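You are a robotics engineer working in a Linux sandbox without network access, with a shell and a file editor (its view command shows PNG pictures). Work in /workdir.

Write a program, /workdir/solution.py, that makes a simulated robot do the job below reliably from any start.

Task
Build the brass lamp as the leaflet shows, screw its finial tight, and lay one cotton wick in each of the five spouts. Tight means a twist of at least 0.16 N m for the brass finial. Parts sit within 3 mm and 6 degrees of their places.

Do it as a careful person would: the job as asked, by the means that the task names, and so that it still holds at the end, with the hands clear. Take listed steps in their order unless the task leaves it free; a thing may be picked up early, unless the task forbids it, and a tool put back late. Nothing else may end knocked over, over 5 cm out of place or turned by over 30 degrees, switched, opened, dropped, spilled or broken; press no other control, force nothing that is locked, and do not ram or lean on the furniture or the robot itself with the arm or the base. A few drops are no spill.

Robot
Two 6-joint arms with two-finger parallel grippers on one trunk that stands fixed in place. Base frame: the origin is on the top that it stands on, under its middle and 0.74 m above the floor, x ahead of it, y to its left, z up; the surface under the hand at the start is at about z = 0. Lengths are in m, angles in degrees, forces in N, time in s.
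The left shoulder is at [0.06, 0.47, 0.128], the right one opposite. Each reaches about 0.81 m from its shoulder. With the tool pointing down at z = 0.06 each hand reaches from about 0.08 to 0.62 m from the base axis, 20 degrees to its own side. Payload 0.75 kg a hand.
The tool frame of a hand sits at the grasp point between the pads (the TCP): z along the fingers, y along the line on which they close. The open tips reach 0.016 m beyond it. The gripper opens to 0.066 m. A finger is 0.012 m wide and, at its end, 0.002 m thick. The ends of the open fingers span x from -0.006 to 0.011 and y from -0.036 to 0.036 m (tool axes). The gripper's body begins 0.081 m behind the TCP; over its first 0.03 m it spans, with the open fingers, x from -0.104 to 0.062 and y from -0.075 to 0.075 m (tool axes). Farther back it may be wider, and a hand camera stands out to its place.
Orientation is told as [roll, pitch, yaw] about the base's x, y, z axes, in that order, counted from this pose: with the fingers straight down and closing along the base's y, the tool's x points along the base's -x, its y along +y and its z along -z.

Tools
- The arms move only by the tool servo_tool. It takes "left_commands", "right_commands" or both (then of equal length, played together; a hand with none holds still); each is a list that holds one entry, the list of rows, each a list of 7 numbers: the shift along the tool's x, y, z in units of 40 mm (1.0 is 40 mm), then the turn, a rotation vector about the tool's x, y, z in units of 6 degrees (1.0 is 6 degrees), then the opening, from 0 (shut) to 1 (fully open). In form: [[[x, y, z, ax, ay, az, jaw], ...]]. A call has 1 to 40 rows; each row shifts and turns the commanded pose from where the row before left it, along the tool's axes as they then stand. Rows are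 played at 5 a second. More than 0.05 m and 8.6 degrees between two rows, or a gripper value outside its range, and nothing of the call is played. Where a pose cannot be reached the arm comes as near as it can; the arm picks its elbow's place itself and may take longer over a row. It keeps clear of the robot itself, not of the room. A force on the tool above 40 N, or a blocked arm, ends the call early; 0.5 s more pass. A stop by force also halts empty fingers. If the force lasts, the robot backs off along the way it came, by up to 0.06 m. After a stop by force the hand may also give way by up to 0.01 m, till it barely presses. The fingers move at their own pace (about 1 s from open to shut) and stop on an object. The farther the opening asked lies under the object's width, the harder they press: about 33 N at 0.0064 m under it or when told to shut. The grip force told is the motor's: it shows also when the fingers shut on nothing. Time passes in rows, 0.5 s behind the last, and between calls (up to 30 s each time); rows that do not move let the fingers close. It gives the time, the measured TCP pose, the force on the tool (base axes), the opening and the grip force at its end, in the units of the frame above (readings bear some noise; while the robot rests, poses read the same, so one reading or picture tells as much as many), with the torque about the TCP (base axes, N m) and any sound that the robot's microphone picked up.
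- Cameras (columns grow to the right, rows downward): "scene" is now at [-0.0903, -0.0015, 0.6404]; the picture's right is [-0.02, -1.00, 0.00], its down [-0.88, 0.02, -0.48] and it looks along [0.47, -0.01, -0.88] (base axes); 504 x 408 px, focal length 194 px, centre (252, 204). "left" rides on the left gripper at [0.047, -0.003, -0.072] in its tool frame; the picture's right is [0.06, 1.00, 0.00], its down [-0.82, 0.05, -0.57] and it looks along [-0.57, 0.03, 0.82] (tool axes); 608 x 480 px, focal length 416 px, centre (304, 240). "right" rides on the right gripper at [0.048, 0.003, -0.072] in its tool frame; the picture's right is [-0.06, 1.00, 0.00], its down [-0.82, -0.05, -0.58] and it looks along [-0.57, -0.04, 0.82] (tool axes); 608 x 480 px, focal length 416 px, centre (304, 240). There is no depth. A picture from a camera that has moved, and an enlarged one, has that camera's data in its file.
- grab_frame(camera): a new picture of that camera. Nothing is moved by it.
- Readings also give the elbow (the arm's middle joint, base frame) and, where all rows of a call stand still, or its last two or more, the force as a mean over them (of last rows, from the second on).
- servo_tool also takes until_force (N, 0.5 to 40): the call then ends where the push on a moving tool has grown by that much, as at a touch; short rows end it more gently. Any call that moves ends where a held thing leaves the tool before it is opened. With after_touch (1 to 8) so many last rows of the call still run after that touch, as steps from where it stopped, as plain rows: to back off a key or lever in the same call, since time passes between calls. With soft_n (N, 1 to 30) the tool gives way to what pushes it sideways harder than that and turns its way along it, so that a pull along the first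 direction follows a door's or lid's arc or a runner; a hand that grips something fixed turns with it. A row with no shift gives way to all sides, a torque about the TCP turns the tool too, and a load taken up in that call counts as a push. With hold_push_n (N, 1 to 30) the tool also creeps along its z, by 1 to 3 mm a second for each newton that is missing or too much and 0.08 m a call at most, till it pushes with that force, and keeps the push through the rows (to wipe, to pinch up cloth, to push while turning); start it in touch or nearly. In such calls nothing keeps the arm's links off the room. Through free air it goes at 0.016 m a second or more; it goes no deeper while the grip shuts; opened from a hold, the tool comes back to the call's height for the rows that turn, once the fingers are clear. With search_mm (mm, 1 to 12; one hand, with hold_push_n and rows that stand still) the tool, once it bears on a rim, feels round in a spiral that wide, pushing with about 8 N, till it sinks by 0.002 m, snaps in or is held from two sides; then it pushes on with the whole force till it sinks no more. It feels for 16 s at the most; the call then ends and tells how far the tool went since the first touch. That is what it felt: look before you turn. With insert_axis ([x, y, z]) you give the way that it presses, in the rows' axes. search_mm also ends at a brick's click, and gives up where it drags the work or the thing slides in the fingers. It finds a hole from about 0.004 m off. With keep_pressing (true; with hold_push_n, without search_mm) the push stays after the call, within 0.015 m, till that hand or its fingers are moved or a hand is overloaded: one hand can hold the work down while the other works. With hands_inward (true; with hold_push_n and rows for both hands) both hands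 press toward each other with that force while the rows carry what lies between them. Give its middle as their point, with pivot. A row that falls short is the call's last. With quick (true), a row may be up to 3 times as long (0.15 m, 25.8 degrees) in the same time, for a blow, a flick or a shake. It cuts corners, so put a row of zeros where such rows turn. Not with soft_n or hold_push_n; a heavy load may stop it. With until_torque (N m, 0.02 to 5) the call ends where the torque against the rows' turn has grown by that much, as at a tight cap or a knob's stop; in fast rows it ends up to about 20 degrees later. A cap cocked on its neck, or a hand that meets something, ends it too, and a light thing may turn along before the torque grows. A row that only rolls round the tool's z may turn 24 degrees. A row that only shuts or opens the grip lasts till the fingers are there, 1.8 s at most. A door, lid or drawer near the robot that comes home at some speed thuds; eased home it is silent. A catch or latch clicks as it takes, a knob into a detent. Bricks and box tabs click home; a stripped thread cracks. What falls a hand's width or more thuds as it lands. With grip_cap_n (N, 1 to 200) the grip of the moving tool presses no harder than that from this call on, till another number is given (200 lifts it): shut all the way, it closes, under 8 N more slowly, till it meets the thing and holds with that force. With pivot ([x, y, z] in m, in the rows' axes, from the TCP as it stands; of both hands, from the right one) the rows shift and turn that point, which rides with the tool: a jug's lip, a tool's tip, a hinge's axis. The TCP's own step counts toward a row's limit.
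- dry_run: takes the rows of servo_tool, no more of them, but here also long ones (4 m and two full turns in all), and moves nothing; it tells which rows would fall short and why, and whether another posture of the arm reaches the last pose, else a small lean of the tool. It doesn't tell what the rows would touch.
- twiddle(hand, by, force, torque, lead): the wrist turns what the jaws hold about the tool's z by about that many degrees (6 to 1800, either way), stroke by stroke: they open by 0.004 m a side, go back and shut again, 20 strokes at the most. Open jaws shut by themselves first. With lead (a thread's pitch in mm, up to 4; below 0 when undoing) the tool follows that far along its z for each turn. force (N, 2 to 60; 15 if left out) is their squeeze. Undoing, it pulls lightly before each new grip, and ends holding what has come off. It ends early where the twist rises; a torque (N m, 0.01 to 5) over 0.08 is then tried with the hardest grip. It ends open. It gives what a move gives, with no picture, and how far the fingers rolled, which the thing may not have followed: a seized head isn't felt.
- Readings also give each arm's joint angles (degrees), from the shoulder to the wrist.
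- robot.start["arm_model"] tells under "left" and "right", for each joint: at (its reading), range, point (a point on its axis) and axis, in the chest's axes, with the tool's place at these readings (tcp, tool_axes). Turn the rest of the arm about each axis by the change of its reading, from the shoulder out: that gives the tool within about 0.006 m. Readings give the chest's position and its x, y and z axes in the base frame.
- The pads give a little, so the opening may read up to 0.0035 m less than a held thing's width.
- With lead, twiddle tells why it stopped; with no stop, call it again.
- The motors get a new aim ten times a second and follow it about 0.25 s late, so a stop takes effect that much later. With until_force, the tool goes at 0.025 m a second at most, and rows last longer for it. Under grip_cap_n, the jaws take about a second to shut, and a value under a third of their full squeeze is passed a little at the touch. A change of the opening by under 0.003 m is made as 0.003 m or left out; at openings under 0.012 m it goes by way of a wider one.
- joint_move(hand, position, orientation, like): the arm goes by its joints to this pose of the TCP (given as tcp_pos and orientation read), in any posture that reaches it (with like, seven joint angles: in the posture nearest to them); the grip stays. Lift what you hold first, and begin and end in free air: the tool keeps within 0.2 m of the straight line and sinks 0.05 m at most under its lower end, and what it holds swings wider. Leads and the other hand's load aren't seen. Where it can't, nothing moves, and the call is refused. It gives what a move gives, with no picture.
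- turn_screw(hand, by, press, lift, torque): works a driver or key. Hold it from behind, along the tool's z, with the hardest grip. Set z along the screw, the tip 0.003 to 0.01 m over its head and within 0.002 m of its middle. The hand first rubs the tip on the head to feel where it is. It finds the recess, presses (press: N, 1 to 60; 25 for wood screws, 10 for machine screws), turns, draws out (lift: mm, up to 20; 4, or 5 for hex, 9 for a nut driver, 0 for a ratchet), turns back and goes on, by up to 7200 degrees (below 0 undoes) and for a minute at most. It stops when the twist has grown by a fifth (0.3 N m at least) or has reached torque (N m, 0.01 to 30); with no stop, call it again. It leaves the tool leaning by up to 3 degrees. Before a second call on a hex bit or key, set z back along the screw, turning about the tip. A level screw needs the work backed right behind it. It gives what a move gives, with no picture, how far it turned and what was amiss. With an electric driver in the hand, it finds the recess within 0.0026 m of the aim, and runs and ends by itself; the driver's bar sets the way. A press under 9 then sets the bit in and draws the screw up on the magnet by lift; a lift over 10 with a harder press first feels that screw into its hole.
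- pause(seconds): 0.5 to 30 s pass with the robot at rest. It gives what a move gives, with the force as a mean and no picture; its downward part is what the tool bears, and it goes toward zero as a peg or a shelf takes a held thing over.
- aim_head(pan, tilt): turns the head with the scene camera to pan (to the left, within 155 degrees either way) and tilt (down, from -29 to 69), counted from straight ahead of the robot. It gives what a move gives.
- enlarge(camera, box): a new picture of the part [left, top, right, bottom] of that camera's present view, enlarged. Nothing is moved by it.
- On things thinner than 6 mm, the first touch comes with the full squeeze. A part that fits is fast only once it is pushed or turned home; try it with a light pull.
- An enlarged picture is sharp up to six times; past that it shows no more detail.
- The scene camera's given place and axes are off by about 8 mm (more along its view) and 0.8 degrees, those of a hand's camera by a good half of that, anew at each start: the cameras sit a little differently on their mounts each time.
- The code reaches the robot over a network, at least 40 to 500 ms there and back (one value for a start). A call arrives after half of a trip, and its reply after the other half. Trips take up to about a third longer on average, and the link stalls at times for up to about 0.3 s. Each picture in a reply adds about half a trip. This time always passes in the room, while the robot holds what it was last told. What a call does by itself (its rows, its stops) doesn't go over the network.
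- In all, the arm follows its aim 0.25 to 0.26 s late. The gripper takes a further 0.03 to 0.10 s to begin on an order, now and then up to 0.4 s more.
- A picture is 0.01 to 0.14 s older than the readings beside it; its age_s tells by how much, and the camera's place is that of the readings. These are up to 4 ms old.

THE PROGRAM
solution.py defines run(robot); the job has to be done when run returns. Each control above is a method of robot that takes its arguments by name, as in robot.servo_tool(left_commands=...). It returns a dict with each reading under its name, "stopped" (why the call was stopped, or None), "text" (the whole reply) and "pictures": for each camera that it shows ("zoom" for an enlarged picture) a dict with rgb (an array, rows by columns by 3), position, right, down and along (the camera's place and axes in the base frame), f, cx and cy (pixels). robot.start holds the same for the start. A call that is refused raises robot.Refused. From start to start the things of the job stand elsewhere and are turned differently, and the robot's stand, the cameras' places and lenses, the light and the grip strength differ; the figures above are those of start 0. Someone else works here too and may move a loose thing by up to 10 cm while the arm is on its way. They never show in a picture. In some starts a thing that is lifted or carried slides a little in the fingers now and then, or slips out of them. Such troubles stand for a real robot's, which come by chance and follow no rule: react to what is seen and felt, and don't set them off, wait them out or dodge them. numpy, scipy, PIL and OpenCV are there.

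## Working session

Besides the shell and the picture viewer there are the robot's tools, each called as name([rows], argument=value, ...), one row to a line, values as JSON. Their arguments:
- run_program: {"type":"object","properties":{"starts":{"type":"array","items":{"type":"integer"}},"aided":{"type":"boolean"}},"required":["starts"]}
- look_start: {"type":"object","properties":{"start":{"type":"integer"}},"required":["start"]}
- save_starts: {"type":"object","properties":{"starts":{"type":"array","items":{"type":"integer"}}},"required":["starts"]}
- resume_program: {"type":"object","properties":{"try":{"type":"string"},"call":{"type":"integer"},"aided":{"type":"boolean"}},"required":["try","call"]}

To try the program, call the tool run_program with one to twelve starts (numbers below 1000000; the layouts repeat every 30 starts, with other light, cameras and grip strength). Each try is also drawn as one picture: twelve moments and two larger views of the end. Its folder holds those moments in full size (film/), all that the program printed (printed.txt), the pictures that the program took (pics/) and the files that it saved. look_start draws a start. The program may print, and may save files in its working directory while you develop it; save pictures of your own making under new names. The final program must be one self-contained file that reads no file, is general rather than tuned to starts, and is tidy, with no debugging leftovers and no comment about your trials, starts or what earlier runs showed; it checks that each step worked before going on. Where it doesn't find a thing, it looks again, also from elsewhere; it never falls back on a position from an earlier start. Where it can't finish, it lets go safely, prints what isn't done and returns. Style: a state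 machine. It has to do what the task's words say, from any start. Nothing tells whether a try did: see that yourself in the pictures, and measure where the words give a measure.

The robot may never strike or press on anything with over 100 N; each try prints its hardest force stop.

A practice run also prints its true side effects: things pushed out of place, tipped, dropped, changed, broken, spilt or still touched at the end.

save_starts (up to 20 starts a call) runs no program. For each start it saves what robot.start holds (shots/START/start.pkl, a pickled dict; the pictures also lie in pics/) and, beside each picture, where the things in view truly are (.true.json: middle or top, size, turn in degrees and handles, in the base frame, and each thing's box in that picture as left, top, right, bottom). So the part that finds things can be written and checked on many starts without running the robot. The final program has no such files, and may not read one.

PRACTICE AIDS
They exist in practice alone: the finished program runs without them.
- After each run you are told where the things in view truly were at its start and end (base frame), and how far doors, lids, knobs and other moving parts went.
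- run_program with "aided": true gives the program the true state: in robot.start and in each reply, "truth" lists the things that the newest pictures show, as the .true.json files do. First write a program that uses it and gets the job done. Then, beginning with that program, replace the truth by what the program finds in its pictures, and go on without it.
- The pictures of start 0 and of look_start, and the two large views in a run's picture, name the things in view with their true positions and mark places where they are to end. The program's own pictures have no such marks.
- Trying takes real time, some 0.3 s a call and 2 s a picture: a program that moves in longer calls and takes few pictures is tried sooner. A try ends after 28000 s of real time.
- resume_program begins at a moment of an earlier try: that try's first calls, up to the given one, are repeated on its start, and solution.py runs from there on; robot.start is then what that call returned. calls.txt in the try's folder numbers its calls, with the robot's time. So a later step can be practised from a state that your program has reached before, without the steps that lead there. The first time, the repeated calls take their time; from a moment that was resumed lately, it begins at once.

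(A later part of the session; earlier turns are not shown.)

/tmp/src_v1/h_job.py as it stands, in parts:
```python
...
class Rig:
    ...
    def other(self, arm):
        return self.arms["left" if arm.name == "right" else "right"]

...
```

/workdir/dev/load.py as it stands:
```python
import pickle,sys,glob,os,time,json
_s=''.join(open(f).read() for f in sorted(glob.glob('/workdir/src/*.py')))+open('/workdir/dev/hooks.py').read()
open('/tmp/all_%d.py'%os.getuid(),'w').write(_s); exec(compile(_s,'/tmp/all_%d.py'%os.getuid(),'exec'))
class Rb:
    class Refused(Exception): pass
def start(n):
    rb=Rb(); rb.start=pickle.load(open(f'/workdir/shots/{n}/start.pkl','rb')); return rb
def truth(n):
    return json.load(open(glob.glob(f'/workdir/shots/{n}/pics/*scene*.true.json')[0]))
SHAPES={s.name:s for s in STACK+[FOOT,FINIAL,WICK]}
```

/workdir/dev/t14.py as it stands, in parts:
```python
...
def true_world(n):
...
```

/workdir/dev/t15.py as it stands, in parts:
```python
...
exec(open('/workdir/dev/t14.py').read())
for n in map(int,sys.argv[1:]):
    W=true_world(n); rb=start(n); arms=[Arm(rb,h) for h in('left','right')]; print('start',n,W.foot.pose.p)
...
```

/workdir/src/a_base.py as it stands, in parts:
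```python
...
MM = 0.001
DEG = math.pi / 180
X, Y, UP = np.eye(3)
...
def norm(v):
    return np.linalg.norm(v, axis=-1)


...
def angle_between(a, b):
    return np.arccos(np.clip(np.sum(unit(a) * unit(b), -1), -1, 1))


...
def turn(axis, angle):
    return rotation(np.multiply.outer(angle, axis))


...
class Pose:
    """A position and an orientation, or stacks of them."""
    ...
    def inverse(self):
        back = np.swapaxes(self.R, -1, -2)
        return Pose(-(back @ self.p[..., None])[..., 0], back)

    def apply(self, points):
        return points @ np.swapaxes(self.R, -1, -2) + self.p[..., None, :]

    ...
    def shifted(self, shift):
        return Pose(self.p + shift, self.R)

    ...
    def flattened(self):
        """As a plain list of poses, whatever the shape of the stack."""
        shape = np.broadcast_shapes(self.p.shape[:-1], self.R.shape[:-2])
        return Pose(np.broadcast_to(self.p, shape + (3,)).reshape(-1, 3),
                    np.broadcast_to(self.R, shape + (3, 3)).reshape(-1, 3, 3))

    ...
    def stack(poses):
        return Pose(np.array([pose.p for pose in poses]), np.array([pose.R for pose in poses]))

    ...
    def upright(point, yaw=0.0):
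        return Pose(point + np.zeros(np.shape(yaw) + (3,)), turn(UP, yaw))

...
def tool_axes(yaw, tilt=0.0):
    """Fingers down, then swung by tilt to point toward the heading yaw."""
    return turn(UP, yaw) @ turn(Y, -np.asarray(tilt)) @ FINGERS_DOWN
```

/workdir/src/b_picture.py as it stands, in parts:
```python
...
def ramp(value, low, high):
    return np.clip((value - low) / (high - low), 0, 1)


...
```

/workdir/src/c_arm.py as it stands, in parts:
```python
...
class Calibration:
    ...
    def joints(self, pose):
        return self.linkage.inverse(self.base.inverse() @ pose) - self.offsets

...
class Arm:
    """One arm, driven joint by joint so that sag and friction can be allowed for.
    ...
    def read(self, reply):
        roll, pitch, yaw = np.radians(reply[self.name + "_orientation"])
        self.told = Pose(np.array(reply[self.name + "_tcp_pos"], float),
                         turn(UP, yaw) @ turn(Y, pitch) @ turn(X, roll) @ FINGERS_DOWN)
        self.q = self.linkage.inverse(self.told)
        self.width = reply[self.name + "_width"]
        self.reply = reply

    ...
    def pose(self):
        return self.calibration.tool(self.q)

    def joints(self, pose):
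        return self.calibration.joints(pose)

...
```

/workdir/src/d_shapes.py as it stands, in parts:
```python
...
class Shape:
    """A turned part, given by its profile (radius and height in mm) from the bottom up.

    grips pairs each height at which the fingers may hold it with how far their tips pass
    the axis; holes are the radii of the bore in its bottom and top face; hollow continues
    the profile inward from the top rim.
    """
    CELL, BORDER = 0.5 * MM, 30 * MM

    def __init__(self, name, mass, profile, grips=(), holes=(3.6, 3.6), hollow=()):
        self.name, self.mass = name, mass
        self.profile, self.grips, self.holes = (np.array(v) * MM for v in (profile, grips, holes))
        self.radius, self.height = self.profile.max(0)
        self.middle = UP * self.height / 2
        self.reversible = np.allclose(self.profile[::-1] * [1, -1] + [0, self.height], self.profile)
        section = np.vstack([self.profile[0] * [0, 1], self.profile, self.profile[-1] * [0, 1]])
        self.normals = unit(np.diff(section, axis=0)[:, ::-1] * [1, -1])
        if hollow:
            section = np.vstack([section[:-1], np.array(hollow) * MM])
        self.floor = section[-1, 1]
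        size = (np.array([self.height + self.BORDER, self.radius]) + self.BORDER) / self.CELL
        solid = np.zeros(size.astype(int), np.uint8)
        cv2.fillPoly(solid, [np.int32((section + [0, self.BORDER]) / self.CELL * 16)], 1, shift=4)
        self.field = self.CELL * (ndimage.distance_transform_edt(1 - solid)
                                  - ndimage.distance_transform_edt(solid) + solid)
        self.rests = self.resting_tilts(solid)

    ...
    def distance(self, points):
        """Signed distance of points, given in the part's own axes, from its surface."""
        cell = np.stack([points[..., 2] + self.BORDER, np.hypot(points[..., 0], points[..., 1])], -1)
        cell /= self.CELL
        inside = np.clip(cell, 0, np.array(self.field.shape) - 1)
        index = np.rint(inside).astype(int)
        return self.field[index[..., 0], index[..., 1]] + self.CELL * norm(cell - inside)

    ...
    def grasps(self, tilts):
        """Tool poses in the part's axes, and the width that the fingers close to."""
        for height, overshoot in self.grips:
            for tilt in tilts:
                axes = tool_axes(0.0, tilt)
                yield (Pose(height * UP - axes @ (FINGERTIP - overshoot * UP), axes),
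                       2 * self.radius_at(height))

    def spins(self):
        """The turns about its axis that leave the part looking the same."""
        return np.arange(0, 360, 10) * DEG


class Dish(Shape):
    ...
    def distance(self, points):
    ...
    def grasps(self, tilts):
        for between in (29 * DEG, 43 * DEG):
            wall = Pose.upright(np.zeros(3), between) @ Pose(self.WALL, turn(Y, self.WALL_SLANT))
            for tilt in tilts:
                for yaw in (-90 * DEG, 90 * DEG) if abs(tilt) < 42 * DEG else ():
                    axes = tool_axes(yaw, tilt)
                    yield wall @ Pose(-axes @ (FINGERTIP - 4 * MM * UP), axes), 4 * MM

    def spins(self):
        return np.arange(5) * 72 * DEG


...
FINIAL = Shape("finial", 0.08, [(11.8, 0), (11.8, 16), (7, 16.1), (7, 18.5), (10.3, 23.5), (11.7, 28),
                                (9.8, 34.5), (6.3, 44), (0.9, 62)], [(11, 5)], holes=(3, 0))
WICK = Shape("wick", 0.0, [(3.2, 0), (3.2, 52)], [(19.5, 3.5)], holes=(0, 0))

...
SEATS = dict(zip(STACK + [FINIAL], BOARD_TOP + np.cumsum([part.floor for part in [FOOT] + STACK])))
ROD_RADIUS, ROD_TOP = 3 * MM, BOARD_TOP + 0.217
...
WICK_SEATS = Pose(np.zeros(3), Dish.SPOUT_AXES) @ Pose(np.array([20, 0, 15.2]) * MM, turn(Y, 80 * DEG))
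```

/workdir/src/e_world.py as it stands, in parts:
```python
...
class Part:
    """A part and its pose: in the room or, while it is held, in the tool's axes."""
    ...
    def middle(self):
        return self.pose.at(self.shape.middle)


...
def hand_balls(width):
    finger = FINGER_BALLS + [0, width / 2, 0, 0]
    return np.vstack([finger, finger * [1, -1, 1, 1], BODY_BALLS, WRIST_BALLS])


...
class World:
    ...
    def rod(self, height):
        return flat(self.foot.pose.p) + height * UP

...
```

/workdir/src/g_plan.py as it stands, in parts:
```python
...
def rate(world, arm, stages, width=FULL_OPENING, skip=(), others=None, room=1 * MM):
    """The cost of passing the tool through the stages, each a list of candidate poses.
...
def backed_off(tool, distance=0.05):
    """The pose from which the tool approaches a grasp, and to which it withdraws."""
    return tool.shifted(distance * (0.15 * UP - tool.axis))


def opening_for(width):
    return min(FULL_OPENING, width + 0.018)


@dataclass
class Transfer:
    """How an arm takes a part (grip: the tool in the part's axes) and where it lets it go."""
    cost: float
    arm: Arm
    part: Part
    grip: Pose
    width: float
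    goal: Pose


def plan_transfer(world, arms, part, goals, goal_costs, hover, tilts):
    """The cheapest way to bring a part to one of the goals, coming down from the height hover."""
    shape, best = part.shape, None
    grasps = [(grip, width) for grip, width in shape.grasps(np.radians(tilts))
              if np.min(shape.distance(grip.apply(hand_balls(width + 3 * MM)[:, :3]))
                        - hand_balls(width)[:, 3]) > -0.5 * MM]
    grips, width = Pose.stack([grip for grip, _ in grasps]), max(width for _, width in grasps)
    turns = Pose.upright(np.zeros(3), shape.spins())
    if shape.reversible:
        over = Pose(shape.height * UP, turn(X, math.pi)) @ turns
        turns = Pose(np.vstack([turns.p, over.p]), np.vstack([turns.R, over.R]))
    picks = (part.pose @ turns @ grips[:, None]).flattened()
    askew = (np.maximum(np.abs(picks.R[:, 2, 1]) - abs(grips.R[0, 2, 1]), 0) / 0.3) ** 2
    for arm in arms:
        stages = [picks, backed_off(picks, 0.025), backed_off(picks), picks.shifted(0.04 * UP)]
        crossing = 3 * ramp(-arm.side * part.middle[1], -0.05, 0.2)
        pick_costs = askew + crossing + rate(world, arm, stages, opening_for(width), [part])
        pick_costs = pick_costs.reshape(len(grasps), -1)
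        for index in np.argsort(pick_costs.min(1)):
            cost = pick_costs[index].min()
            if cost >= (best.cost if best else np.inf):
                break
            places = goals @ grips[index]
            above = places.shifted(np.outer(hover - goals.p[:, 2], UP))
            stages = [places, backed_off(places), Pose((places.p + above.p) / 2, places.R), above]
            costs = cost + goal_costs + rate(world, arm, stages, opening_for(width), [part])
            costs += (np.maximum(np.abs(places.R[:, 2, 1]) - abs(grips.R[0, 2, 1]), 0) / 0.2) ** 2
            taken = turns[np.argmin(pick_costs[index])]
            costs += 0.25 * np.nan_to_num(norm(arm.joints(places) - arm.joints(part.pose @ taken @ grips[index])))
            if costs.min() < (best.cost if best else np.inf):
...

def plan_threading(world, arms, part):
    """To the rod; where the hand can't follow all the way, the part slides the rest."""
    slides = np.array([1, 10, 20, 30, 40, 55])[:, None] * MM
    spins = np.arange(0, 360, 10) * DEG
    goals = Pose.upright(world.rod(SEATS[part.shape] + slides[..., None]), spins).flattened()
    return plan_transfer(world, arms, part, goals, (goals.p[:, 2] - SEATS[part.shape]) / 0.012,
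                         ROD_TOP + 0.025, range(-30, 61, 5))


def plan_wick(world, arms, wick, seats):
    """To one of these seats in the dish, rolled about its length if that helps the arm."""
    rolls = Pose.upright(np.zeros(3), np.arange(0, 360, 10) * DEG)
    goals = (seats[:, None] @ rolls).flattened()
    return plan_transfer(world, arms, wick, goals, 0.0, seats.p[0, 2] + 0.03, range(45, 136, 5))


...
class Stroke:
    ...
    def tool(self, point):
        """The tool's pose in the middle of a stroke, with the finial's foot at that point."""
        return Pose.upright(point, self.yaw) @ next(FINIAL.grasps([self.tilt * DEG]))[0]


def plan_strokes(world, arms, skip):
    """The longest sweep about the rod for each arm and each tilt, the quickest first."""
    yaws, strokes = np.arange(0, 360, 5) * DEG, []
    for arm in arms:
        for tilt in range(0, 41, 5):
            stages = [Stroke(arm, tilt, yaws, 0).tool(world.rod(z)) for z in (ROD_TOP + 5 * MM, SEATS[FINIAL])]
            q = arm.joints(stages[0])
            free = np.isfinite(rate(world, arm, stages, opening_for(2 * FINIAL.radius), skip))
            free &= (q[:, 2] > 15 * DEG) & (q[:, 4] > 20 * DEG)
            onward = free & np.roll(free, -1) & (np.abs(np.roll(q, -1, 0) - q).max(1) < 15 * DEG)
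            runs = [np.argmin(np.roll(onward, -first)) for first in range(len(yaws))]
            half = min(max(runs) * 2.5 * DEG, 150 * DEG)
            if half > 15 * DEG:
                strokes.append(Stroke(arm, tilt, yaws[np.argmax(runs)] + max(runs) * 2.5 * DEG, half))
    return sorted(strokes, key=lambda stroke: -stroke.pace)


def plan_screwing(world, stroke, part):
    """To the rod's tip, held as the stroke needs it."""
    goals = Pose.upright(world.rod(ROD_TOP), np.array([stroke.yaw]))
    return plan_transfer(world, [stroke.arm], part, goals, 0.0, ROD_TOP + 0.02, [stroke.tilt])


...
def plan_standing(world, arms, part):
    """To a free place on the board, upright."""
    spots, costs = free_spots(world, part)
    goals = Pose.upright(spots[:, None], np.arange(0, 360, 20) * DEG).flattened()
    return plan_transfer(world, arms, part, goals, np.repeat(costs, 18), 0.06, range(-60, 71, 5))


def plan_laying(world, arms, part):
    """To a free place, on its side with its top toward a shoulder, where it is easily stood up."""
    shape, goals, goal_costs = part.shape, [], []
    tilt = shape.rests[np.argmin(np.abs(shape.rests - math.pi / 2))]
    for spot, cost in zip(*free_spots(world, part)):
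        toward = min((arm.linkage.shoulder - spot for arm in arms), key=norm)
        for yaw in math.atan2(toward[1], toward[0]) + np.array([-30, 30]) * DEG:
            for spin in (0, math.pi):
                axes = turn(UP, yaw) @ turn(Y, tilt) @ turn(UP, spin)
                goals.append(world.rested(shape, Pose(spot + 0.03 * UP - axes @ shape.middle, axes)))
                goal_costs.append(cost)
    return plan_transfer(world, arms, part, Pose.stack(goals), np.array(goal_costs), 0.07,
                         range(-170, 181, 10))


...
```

```bash
cd /workdir; python - <<'EOF'
def sub(path, old, new, count=1):
    s=open(path).read()
    assert old in s, (path, old)
    open(path,'w').write(s.replace(old,new,count))
sub('src/d_shapes.py','[(11, 5)], holes=(3, 0))','[(11, 5), (28, 5)], holes=(3, 0))')
sub('src/d_shapes.py','[(19.5, 3.5)], holes=(0, 0))','[(19.5, 2.5)], holes=(0, 0))')
s=open('src/g_plan.py').read()
a=s.index('def opening_for'); b=s.index('def plan_threading')
s=s[:a]+'''@dataclass
class Transfer:
    """How an arm takes a part (grip: the tool in the part's axes) and where it lets it go."""
    cost: float
    arm: Arm
    part: Part
    grip: Pose
    width: float
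    goal: Pose


def plan_transfer(world, arms, part, grasps, goals, goal_costs, hover):
    """The cheapest way to bring a part to one of the goals, coming down from the height hover."""
    shape, best = part.shape, None
    grasps = [(grip, width) for grip, width in grasps
              if np.min(shape.distance(grip.apply(hand_balls(width + 3 * MM)[:, :3]))
                        - hand_balls(width)[:, 3]) > -0.5 * MM]
    grips, width = Pose.stack([grip for grip, _ in grasps]), max(width for _, width in grasps)
    turns = Pose.upright(np.zeros(3), shape.spins())
    if shape.reversible:
        over = Pose(shape.height * UP, turn(X, math.pi)) @ turns
        turns = Pose(np.vstack([turns.p, over.p]), np.vstack([turns.R, over.R]))

    def askew(tools):
        """A cost for fingers that don't close level with each other."""
        return (np.maximum(np.abs(tools.R[:, 2, 1]) - abs(grips.R[0, 2, 1]), 0) / 0.25) ** 2

    picks = (part.pose @ turns @ grips[:, None]).flattened()
    for arm in arms:
        stages = [picks, backed_off(picks, 0.025), backed_off(picks), picks.shifted(0.04 * UP)]
        crossing = 3 * ramp(-arm.side * part.middle[1], -0.05, 0.2)
        pick_costs = askew(picks) + crossing + rate(world, arm, stages, width + shape.play, [part])
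        pick_costs = pick_costs.reshape(len(grasps), -1)
        for index in np.argsort(pick_costs.min(1)):
            cost, taken = pick_costs[index].min(), turns[np.argmin(pick_costs[index])]
            if cost >= (best.cost if best else np.inf):
                break
            grip, places = taken @ grips[index], goals @ grips[index]
            above = places.shifted(np.outer(hover - goals.p[:, 2], UP))
            stages = [places, backed_off(places, shape.withdrawal), Pose((places.p + above.p) / 2, places.R),
                      above]
            costs = (cost + goal_costs + askew(places) + rate(world, arm, stages, width + shape.play, [part])
                     + 0.25 * np.nan_to_num(norm(arm.joints(places) - arm.joints(part.pose @ grip))))
            if costs.min() < (best.cost if best else np.inf):
                best = Transfer(costs.min(), arm, part, grip, width, goals[np.argmin(costs)] @ taken.inverse())
    return best


'''+s[b:]
open('src/g_plan.py','w').write(s)
sub('src/g_plan.py','''    return plan_transfer(world, arms, part, goals, (goals.p[:, 2] - SEATS[part.shape]) / 0.012,
                         ROD_TOP + 0.025, range(-30, 61, 5))''','''    return plan_transfer(world, arms, part, part.shape.grasps(range(-30, 61, 5)), goals,
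                         (goals.p[:, 2] - SEATS[part.shape]) / 0.012, ROD_TOP + 0.02)''')
sub('src/g_plan.py','''    goals = (seats[:, None] @ rolls).flattened()
    return plan_transfer(world, arms, wick, goals, 0.0, seats.p[0, 2] + 0.03, range(45, 136, 5))''','''    goals = (seats[:, None] @ rolls).flattened().shifted(1.5 * MM * UP)
    return plan_transfer(world, arms, wick, WICK.grasps(range(45, 136, 5)), goals, 0.0, seats.p[0, 2] + 0.02)''')
sub('src/g_plan.py','next(FINIAL.grasps([self.tilt * DEG]))[0]','next(FINIAL.grasps([self.tilt]))[0]')
sub('src/g_plan.py','opening_for(2 * FINIAL.radius)','2 * FINIAL.radius + FINIAL.play')
sub('src/g_plan.py','''    return plan_transfer(world, [stroke.arm], part, goals, 0.0, ROD_TOP + 0.02, [stroke.tilt])''','''    return plan_transfer(world, [stroke.arm], part, [next(FINIAL.grasps([stroke.tilt]))], goals, 0.0,
                         ROD_TOP + 0.02)''')
sub('src/g_plan.py','''    return plan_transfer(world, arms, part, goals, np.repeat(costs, 18), 0.06, range(-60, 71, 5))''','''    return plan_transfer(world, arms, part, part.shape.grasps(range(-60, 71, 5)), goals,
                         np.repeat(costs, 18), 0.06)''')
sub('src/g_plan.py','''    return plan_transfer(world, arms, part, Pose.stack(goals), np.array(goal_costs), 0.07,
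                         range(-170, 181, 10))''','''    return plan_transfer(world, arms, part, shape.grasps(range(-170, 181, 10)), Pose.stack(goals),
                         np.array(goal_costs), 0.07)''')
sub('src/d_shapes.py','''        """Tool poses in the part's axes, and the width that the fingers close to."""
        for height, overshoot in self.grips:
            for tilt in tilts:
                axes = tool_axes(0.0, tilt)''','''        """Tool poses in the part's axes for these tilts (degrees), and the fingers' width."""
        for height, overshoot in self.grips:
            for tilt in tilts:
                axes = tool_axes(0.0, tilt * DEG)''')
sub('src/d_shapes.py','''if abs(tilt) < 42 * DEG else ():
                    axes = tool_axes(yaw, tilt)''','''if abs(tilt) < 42 else ():
                    axes = tool_axes(yaw, tilt * DEG)''')
sub('src/d_shapes.py','''    def __init__(self, name, mass, profile, grips=(), holes=(3.6, 3.6), hollow=()):
        self.name, self.mass = name, mass
''','''    def __init__(self, name, mass, profile, grips=(), holes=(3.6, 3.6), hollow=(), play=16, withdrawal=45):
        self.name, self.mass, self.play, self.withdrawal = name, mass, play * MM, withdrawal * MM
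''')
sub('src/d_shapes.py','''    the profile inward from the top rim.
''','''    the profile inward from the top rim. The fingers open by play to let it go, and draw
    back by withdrawal.
''')
sub('src/d_shapes.py','[(19.5, 2.5)], holes=(0, 0))','[(19.5, 2.5)], holes=(0, 0), play=8, withdrawal=30)')
EOF
sed -i 's/0.3\*n/YAW/; s/^for n in map/YAW=36*DEG\nfor n in map/' dev/t15.py; time python dev/t15.py 0 2 3 5 12 13 15 19 21 23
```

```text
start 0 [ 0.23 -0.02  0.01]
  strokes [('r', 0, 300), ('r', 5, 290), ('r', 10, 270), ('r', 15, 240), ('l', 10, 140), ('l', 15, 155)] 0.6s
  NO STAND
   spout   36 l  5.2 t 85 r-10 | l ---- ---- ---- | r  1.8 t 90 r -0 | r  2.1 t 90 r -0
   spout  108 l ---- ---- ---- | l ---- ---- ---- | r  1.5 t 90 r -0 | r  2.2 t 95 r  0
   spout  180 l  4.5 t 85 r 10 | l ---- ---- ---- | r  1.5 t 90 r -0 | r  2.2 t 95 r  0
   spout -108 l  5.4 t 90 r 10 | l ---- ---- ---- | r ---- ---- ---- | r ---- ---- ----
   spout  -36 l  5.7 t 90 r-10 | l ---- ---- ---- | r  2.1 t 85 r -0 | r  2.0 t115 r  0
start 2 [0.38 0.03 0.01]
  strokes [('l', 15, 100), ('l', 20, 120), ('l', 25, 135), ('l', 30, 140), ('l', 35, 150), ('l', 40, 155)] 0.2s
  stand right 6.0 [-0.07  0.12  0.01] [True, True, True, True]
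   spout   36 l  4.4 t 80 r-10 | l 12.4 t 90 r-10 | r ---- ---- ---- | r ---- ---- ----
   spout  108 l  4.8 t 70 r -0 | l 13.7 t 70 r -0 | r  7.0 t 85 r-29 | r  7.2 t 95 r-29
   spout  180 l  3.1 t 70 r -0 | l 12.2 t 70 r -0 | r  3.5 t 80 r-20 | r  4.0 t100 r-20
   spout -108 l  5.0 t 90 r 10 | l 13.4 t 90 r 10 | r  3.5 t 65 r -0 | r  2.9 t115 r  0
   spout  -36 l  3.5 t 80 r  0 | l ---- ---- ---- | r  4.1 t 85 r 20 | r  3.6 t 95 r 20
start 3 [ 0.38 -0.03  0.01]
  strokes [('r', 15, 95), ('r', 20, 120), ('r', 25, 135), ('r', 30, 140), ('r', 35, 150), ('r', 40, 150)] 0.3s
  stand left 2.4 [0.02 0.15 0.01] [False, False, False, True]
   spout   36 l  8.1 t 75 r-20 | l ---- ---- ---- | r  2.2 t 80 r  0 | r  2.3 t 80 r  0
   spout  108 l  6.1 t 65 r  0 | l ---- ---- ---- | r  3.2 t 90 r-10 | r  3.4 t 90 r-10
   spout  180 l  7.2 t 75 r 20 | l ---- ---- ---- | r  1.9 t 70 r -0 | r  2.1 t110 r  0
   spout -108 l 11.2 t 85 r 29 | l ---- ---- ---- | r  3.3 t 70 r -0 | r  2.7 t110 r  0
   spout  -36 l ---- ---- ---- | l ---- ---- ---- | r  2.7 t 85 r 10 | r  2.2 t 95 r 10
start 5 [ 0.38 -0.02  0.01]
  strokes [('r', 20, 110), ('r', 25, 130), ('r', 15, 80), ('r', 30, 140), ('r', 35, 145), ('r', 40, 150)] 0.2s
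  stand left 3.9 [-0.07  0.12  0.01] [True, True, False, True]
   spout   36 l  6.9 t 75 r-20 | l ---- ---- ---- | r  2.5 t 80 r  0 | r  2.6 t 80 r  0
   spout  108 l  6.0 t 65 r  0 | l ---- ---- ---- | r  3.7 t 85 r-20 | r  3.8 t 95 r-20
   spout  180 l  6.2 t 75 r 20 | l ---- ---- ---- | r  2.0 t 65 r -0 | r  2.2 t115 r  0
   spout -108 l 10.1 t 85 r 29 | l ---- ---- ---- | r  3.3 t 70 r -0 | r  2.8 t110 r  0
   spout  -36 l ---- ---- ---- | l ---- ---- ---- | r  3.1 t 90 r 10 | r  2.6 t 90 r 10
start 12 [0.33 0.03 0.01]
  strokes [('l', 10, 150), ('l', 5, 120), ('l', 15, 160), ('l', 20, 170), ('l', 25, 170), ('l', 30, 175)] 0.2s
  stand left 3.1 [0.02 0.15 0.01] [True, False, True, True]
   spout   36 l  4.1 t 85 r-10 | l 11.2 t 75 r-10 | r ---- ---- ---- | r ---- ---- ----
   spout  108 l  4.9 t 75 r -0 | l 11.6 t 70 r -0 | r  3.9 t 90 r-20 | r  4.1 t 90 r-20
   spout  180 l  2.9 t 80 r -0 | l  9.9 t 70 r -0 | r  2.3 t 75 r-10 | r  2.7 t105 r-10
   spout -108 l  3.4 t 85 r  0 | l 10.9 t 80 r -0 | r  3.5 t 70 r -0 | r  3.0 t110 r  0
   spout  -36 l  3.1 t 85 r  0 | l 10.6 t 80 r -0 | r  4.1 t 80 r 20 | r  3.6 t 95 r 20
start 13 [0.33 0.03 0.01]
  strokes [('l', 10, 150), ('l', 5, 120), ('l', 15, 160), ('l', 20, 170), ('l', 25, 170), ('l', 30, 175)] 0.2s
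  stand left 3.4 [ 0.05 -0.15  0.01] [False, False, False, False]
   spout   36 l  4.1 t 85 r-10 | l 11.2 t 75 r-10 | r ---- ---- ---- | r ---- ---- ----
   spout  108 l  4.9 t 75 r -0 | l 11.6 t 70 r -0 | r  3.9 t 90 r-20 | r  4.1 t 90 r-20
   spout  180 l  2.9 t 80 r -0 | l  9.9 t 70 r -0 | r  2.3 t 75 r-10 | r  2.7 t105 r-10
   spout -108 l  3.4 t 85 r  0 | l 10.9 t 80 r -0 | r  3.5 t 70 r -0 | r  3.0 t110 r  0
   spout  -36 l  3.1 t 85 r  0 | l 10.5 t 80 r -0 | r  4.1 t 80 r 20 | r  3.6 t 95 r 20
start 15 [ 0.38 -0.02  0.01]
  strokes [('r', 20, 110), ('r', 25, 130), ('r', 15, 80), ('r', 30, 140), ('r', 35, 145), ('r', 40, 150)] 0.3s
  stand right 2.4 [0.02 0.15 0.01] [False, False, False, True]
   spout   36 l  6.9 t 75 r-20 | l ---- ---- ---- | r  2.5 t 80 r  0 | r  2.6 t 80 r  0
   spout  108 l  6.0 t 65 r  0 | l ---- ---- ---- | r  3.7 t 85 r-20 | r  3.8 t 95 r-20
   spout  180 l  6.2 t 75 r 20 | l ---- ---- ---- | r  2.0 t 65 r -0 | r  2.2 t115 r  0
   spout -108 l 10.1 t 85 r 29 | l ---- ---- ---- | r  3.3 t 70 r -0 | r  2.8 t110 r  0
   spout  -36 l ---- ---- ---- | l ---- ---- ---- | r  3.1 t 90 r 10 | r  2.6 t 90 r 10
start 19 [ 0.38 -0.02  0.01]
  strokes [('r', 20, 110), ('r', 25, 130), ('r', 15, 80), ('r', 30, 140), ('r', 35, 145), ('r', 40, 150)] 0.2s
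  stand right 3.8 [0.02 0.15 0.01] [False, False, False, True]
   spout   36 l  6.9 t 75 r-20 | l ---- ---- ---- | r  2.4 t 80 r  0 | r  2.5 t 80 r  0
   spout  108 l  6.0 t 65 r  0 | l ---- ---- ---- | r  3.7 t 85 r-20 | r  3.8 t 95 r-20
   spout  180 l  6.2 t 75 r 20 | l ---- ---- ---- | r  2.0 t 65 r -0 | r  2.2 t115 r  0
   spout -108 l 10.1 t 85 r 29 | l ---- ---- ---- | r  3.3 t 70 r -0 | r  2.8 t110 r  0
   spout  -36 l ---- ---- ---- | l ---- ---- ---- | r  3.0 t 90 r 10 | r  2.6 t 90 r 10
start 21 [ 0.38 -0.02  0.01]
  strokes [('r', 20, 110), ('r', 25, 130), ('r', 15, 80), ('r', 30, 140), ('r', 35, 145), ('r', 40, 150)] 0.2s
  stand right 2.5 [0.08 0.15 0.01] [False, False, False, False]
   spout   36 l  6.9 t 75 r-20 | l ---- ---- ---- | r  2.4 t 80 r  0 | r  2.5 t 80 r  0
   spout  108 l  6.0 t 65 r  0 | l ---- ---- ---- | r  3.7 t 85 r-20 | r  3.8 t 95 r-20
   spout  180 l  6.2 t 75 r 20 | l ---- ---- ---- | r  2.0 t 65 r -0 | r  2.2 t115 r  0
   spout -108 l 10.1 t 85 r 29 | l ---- ---- ---- | r  3.3 t 70 r -0 | r  2.8 t110 r  0
   spout  -36 l ---- ---- ---- | l ---- ---- ---- | r  3.1 t 90 r 10 | r  2.6 t 90 r 10
start 23 [0.37 0.03 0.01]
  strokes [('l', 15, 100), ('l', 20, 120), ('l', 25, 140), ('l', 30, 145), ('l', 35, 150), ('l', 40, 155)] 0.2s
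  stand left 3.8 [-0.07  0.12  0.01] [True, True, True, True]
   spout   36 l  4.2 t 80 r-10 | l 12.4 t 90 r-10 | r ---- ---- ---- | r ---- ---- ----
   spout  108 l  4.8 t 70 r -0 | l 13.7 t 70 r -0 | r  6.6 t 85 r-29 | r  6.8 t 95 r-29
   spout  180 l  3.1 t 70 r -0 | l 12.2 t 70 r -0 | r  3.5 t 80 r-20 | r  4.0 t100 r-20
   spout -108 l  4.9 t 90 r 10 | l 13.3 t 90 r 10 | r  3.5 t 65 r -0 | r  2.9 t115 r  0
   spout  -36 l  3.5 t 80 r  0 | l ---- ---- ---- | r  4.1 t 80 r 20 | r  3.6 t 95 r 20
real	1m18.176s
user	1m16.822s
sys	0m1.447s
```

```bash
cd /workdir; python - <<'EOF'
def sub(path, old, new, count=1):
    s=open(path).read()
    assert old in s, (path, old)
    open(path,'w').write(s.replace(old,new,count))
sub('src/g_plan.py','''    return plan_transfer(world, arms, wick, WICK.grasps(range(45, 136, 5)), goals, 0.0, seats.p[0, 2] + 0.02)''','''    return plan_transfer(world, arms, wick, WICK.grasps([*range(-135, -44, 5), *range(45, 136, 5)]), goals,
                         0.0, seats.p[0, 2] + 0.02)''')
EOF
cat > dev/t17.py <<'EOF'
__name__='x'
exec(open('/workdir/dev/t14.py').read())
for n in map(int,sys.argv[1:]):
    W=true_world(n); rb=start(n); arms=[Arm(rb,h) for h in('left','right')]; print('start',n,W.foot.pose.p)
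    W.loose=[p for p in W.loose if p.shape is WICK]; 
    for yaw in range(-180,180,18):
        W.built=[Part(s,Pose.upright(W.rod(SEATS[s]),yaw*DEG)) for s in SEATS]
        seats=W.built[6].pose@WICK_SEATS; out=[]; t0=time.time()
        for a in arms:
            P=plan_wick(W,[a],W.loose[1],seats[:1])
            out.append('%s %4.1f t%4.0f r%3.0f'%(a.name[0],P.cost,angle_between(P.grip.axis,UP)/DEG*np.sign(P.grip.R[2,0]),math.asin((P.goal@P.grip).R[2,1])/DEG) if P else '%s ---- ----- ----'%a.name[0])
        print('   spout %4.0f'%yaw,' | '.join(out),'%.1f'%(time.time()-t0))
EOF
time python dev/t17.py 0 2 5 4
```

```text
start 0 [ 0.23 -0.02  0.01]
   spout -180 l  6.4 t  85 r 10 | r  1.6 t  95 r -0 1.6
   spout -162 l  6.4 t  85 r 10 | r  1.8 t  95 r  0 1.6
   spout -144 l  6.4 t  85 r 10 | r  1.8 t  95 r  0 1.2
   spout -126 l  6.5 t  85 r 10 | r  1.7 t  95 r  0 1.4
   spout -108 l  7.2 t  90 r 10 | r  1.6 t  95 r  0 1.3
   spout  -90 l  7.2 t -80 r  0 | r  1.6 t  95 r  0 1.4
   spout  -72 l ---- ----- ---- | r  1.5 t  95 r  0 1.4
   spout  -54 l  7.8 t  90 r-10 | r  1.5 t  95 r  0 1.0
   spout  -36 l  7.5 t  90 r-10 | r  1.5 t  95 r  0 1.2
   spout  -18 l  6.8 t  85 r-10 | r  1.4 t  95 r  0 1.5
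   spout    0 l  6.9 t  85 r-10 | r  1.5 t  95 r  0 1.4
   spout   18 l  7.0 t  85 r-10 | r  1.5 t  95 r  0 1.4
   spout   36 l  7.1 t  85 r-10 | r  1.5 t -90 r  0 1.4
   spout   54 l  6.7 t  80 r -0 | r  1.6 t -90 r  0 1.0
   spout   72 l  7.0 t  80 r -0 | r  1.6 t -90 r  0 1.3
   spout   90 l  8.2 t  95 r  0 | r  1.7 t -90 r  0 1.3
   spout  108 l  7.8 t -75 r  0 | r  1.7 t  95 r -0 1.3
   spout  126 l  6.6 t -75 r  0 | r  1.6 t  95 r -0 1.2
   spout  144 l  6.4 t  80 r -0 | r  1.6 t  95 r -0 1.0
   spout  162 l  6.0 t  80 r -0 | r  1.6 t  95 r -0 1.0
start 2 [0.38 0.03 0.01]
   spout -180 l  4.0 t  70 r  0 | r  3.6 t -75 r 20 1.3
   spout -162 l  4.3 t -80 r-10 | r  2.1 t -60 r  0 1.2
   spout -144 l  4.3 t  85 r 10 | r  2.0 t -65 r  0 1.2
   spout -126 l  5.2 t -90 r 10 | r  2.0 t -65 r  0 1.2
   spout -108 l  5.9 t -90 r 10 | r  2.1 t -65 r  0 1.2
   spout  -90 l  4.9 t -80 r -0 | r  2.3 t-115 r  0 1.2
   spout  -72 l  4.6 t -80 r -0 | r  3.4 t -70 r-10 1.2
   spout  -54 l  4.5 t -80 r -0 | r  3.5 t 100 r-20 1.1
   spout  -36 l  4.4 t -80 r -0 | r  3.5 t 100 r-20 1.2
   spout  -18 l  4.7 t -80 r -0 | r  3.9 t -90 r 20 1.2
   spout    0 l  5.4 t -90 r-10 | r  5.8 t -95 r 29 1.4
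   spout   18 l  4.7 t -90 r-10 | r ---- ----- ---- 1.6
   spout   36 l  4.8 t -90 r-10 | r ---- ----- ---- 1.6
   spout   54 l  4.8 t -80 r 10 | r ---- ----- ---- 1.3
   spout   72 l  4.5 t -70 r  0 | r ---- ----- ---- 1.2
   spout   90 l  4.2 t -75 r  0 | r ---- ----- ---- 1.1
   spout  108 l  4.1 t -75 r  0 | r  7.1 t -95 r-29 1.4
   spout  126 l  4.1 t -75 r  0 | r  4.8 t -90 r-20 1.2
   spout  144 l  4.0 t -75 r  0 | r  4.0 t -90 r-20 1.3
   spout  162 l  3.9 t -75 r  0 | r  3.6 t -75 r 20 1.3
start 5 [ 0.38 -0.02  0.01]
   spout -180 l  7.8 t -70 r-10 | r  2.0 t -65 r  0 1.2
   spout -162 l  8.1 t  75 r 20 | r  1.9 t -70 r  0 1.2
   spout -144 l  8.4 t  80 r 20 | r  1.7 t -75 r  0 1.1
   spout -126 l 11.1 t  90 r 20 | r  1.8 t -75 r  0 1.1
   spout -108 l 13.0 t  85 r 29 | r  1.8 t -75 r  0 1.0
   spout  -90 l ---- ----- ---- | r  2.1 t -70 r  0 1.0
   spout  -72 l ---- ----- ---- | r  1.9 t-110 r  0 1.1
   spout  -54 l ---- ----- ---- | r  2.2 t -95 r 10 1.4
   spout  -36 l ---- ----- ---- | r  2.5 t -90 r 10 1.2
   spout  -18 l ---- ----- ---- | r  2.7 t -90 r 10 1.0
   spout    0 l 13.1 t  85 r-29 | r  3.5 t -95 r 20 1.1
   spout   18 l 11.5 t  90 r-20 | r  3.3 t -80 r  0 1.1
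   spout   36 l  8.7 t  75 r-20 | r  2.5 t -80 r  0 1.0
   spout   54 l  8.8 t  75 r-20 | r  2.3 t -80 r  0 1.0
   spout   72 l  8.4 t -70 r 10 | r  2.6 t -80 r  0 1.0
   spout   90 l  6.7 t -65 r  0 | r  3.3 t -80 r  0 1.1
   spout  108 l  6.6 t -65 r  0 | r  3.8 t -95 r-20 1.1
   spout  126 l  6.5 t -65 r  0 | r  3.1 t -90 r-10 1.1
   spout  144 l  6.4 t -65 r  0 | r  2.8 t -90 r-10 1.1
   spout  162 l  6.5 t -60 r  0 | r  2.1 t -80 r 10 1.1
start 4 [0.28 0.08 0.01]
   spout -180 l  2.7 t -80 r  0 | r  4.0 t 100 r 20 2.0
   spout -162 l  2.7 t -80 r  0 | r  3.3 t 110 r 10 1.6
   spout -144 l  2.7 t -80 r  0 | r  2.3 t 120 r  0 1.2
   spout -126 l  2.8 t  80 r -0 | r  2.1 t 115 r  0 1.2
   spout -108 l  2.9 t  80 r -0 | r  2.0 t 115 r  0 1.1
   spout  -90 l  2.9 t  95 r -0 | r  2.0 t 115 r  0 1.2
   spout  -72 l  2.9 t -90 r  0 | r  2.0 t 120 r  0 1.2
   spout  -54 l  2.8 t -90 r  0 | r  3.5 t 100 r-20 1.2
   spout  -36 l  2.7 t -90 r  0 | r  3.4 t 100 r-20 1.2
   spout  -18 l  2.7 t -90 r  0 | r  3.6 t -90 r 20 1.2
   spout    0 l  2.6 t  95 r  0 | r  4.4 t -90 r 20 1.2
   spout   18 l  2.6 t  95 r  0 | r  6.3 t  95 r-29 1.2
   spout   36 l  2.6 t  95 r  0 | r ---- ----- ---- 1.2
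   spout   54 l  2.6 t  95 r  0 | r ---- ----- ---- 1.4
   spout   72 l  2.7 t  95 r  0 | r ---- ----- ---- 1.4
   spout   90 l  2.8 t  95 r  0 | r ---- ----- ---- 1.6
   spout  108 l  2.8 t  95 r  0 | r ---- ----- ---- 1.4
   spout  126 l  2.9 t -80 r  0 | r  6.1 t -95 r-29 1.1
   spout  144 l  2.8 t -80 r  0 | r  4.2 t -90 r-20 1.2
   spout  162 l  2.9 t -75 r  0 | r  3.9 t-100 r-20 1.3
real	1m40.375s
user	1m38.792s
sys	0m1.681s
```

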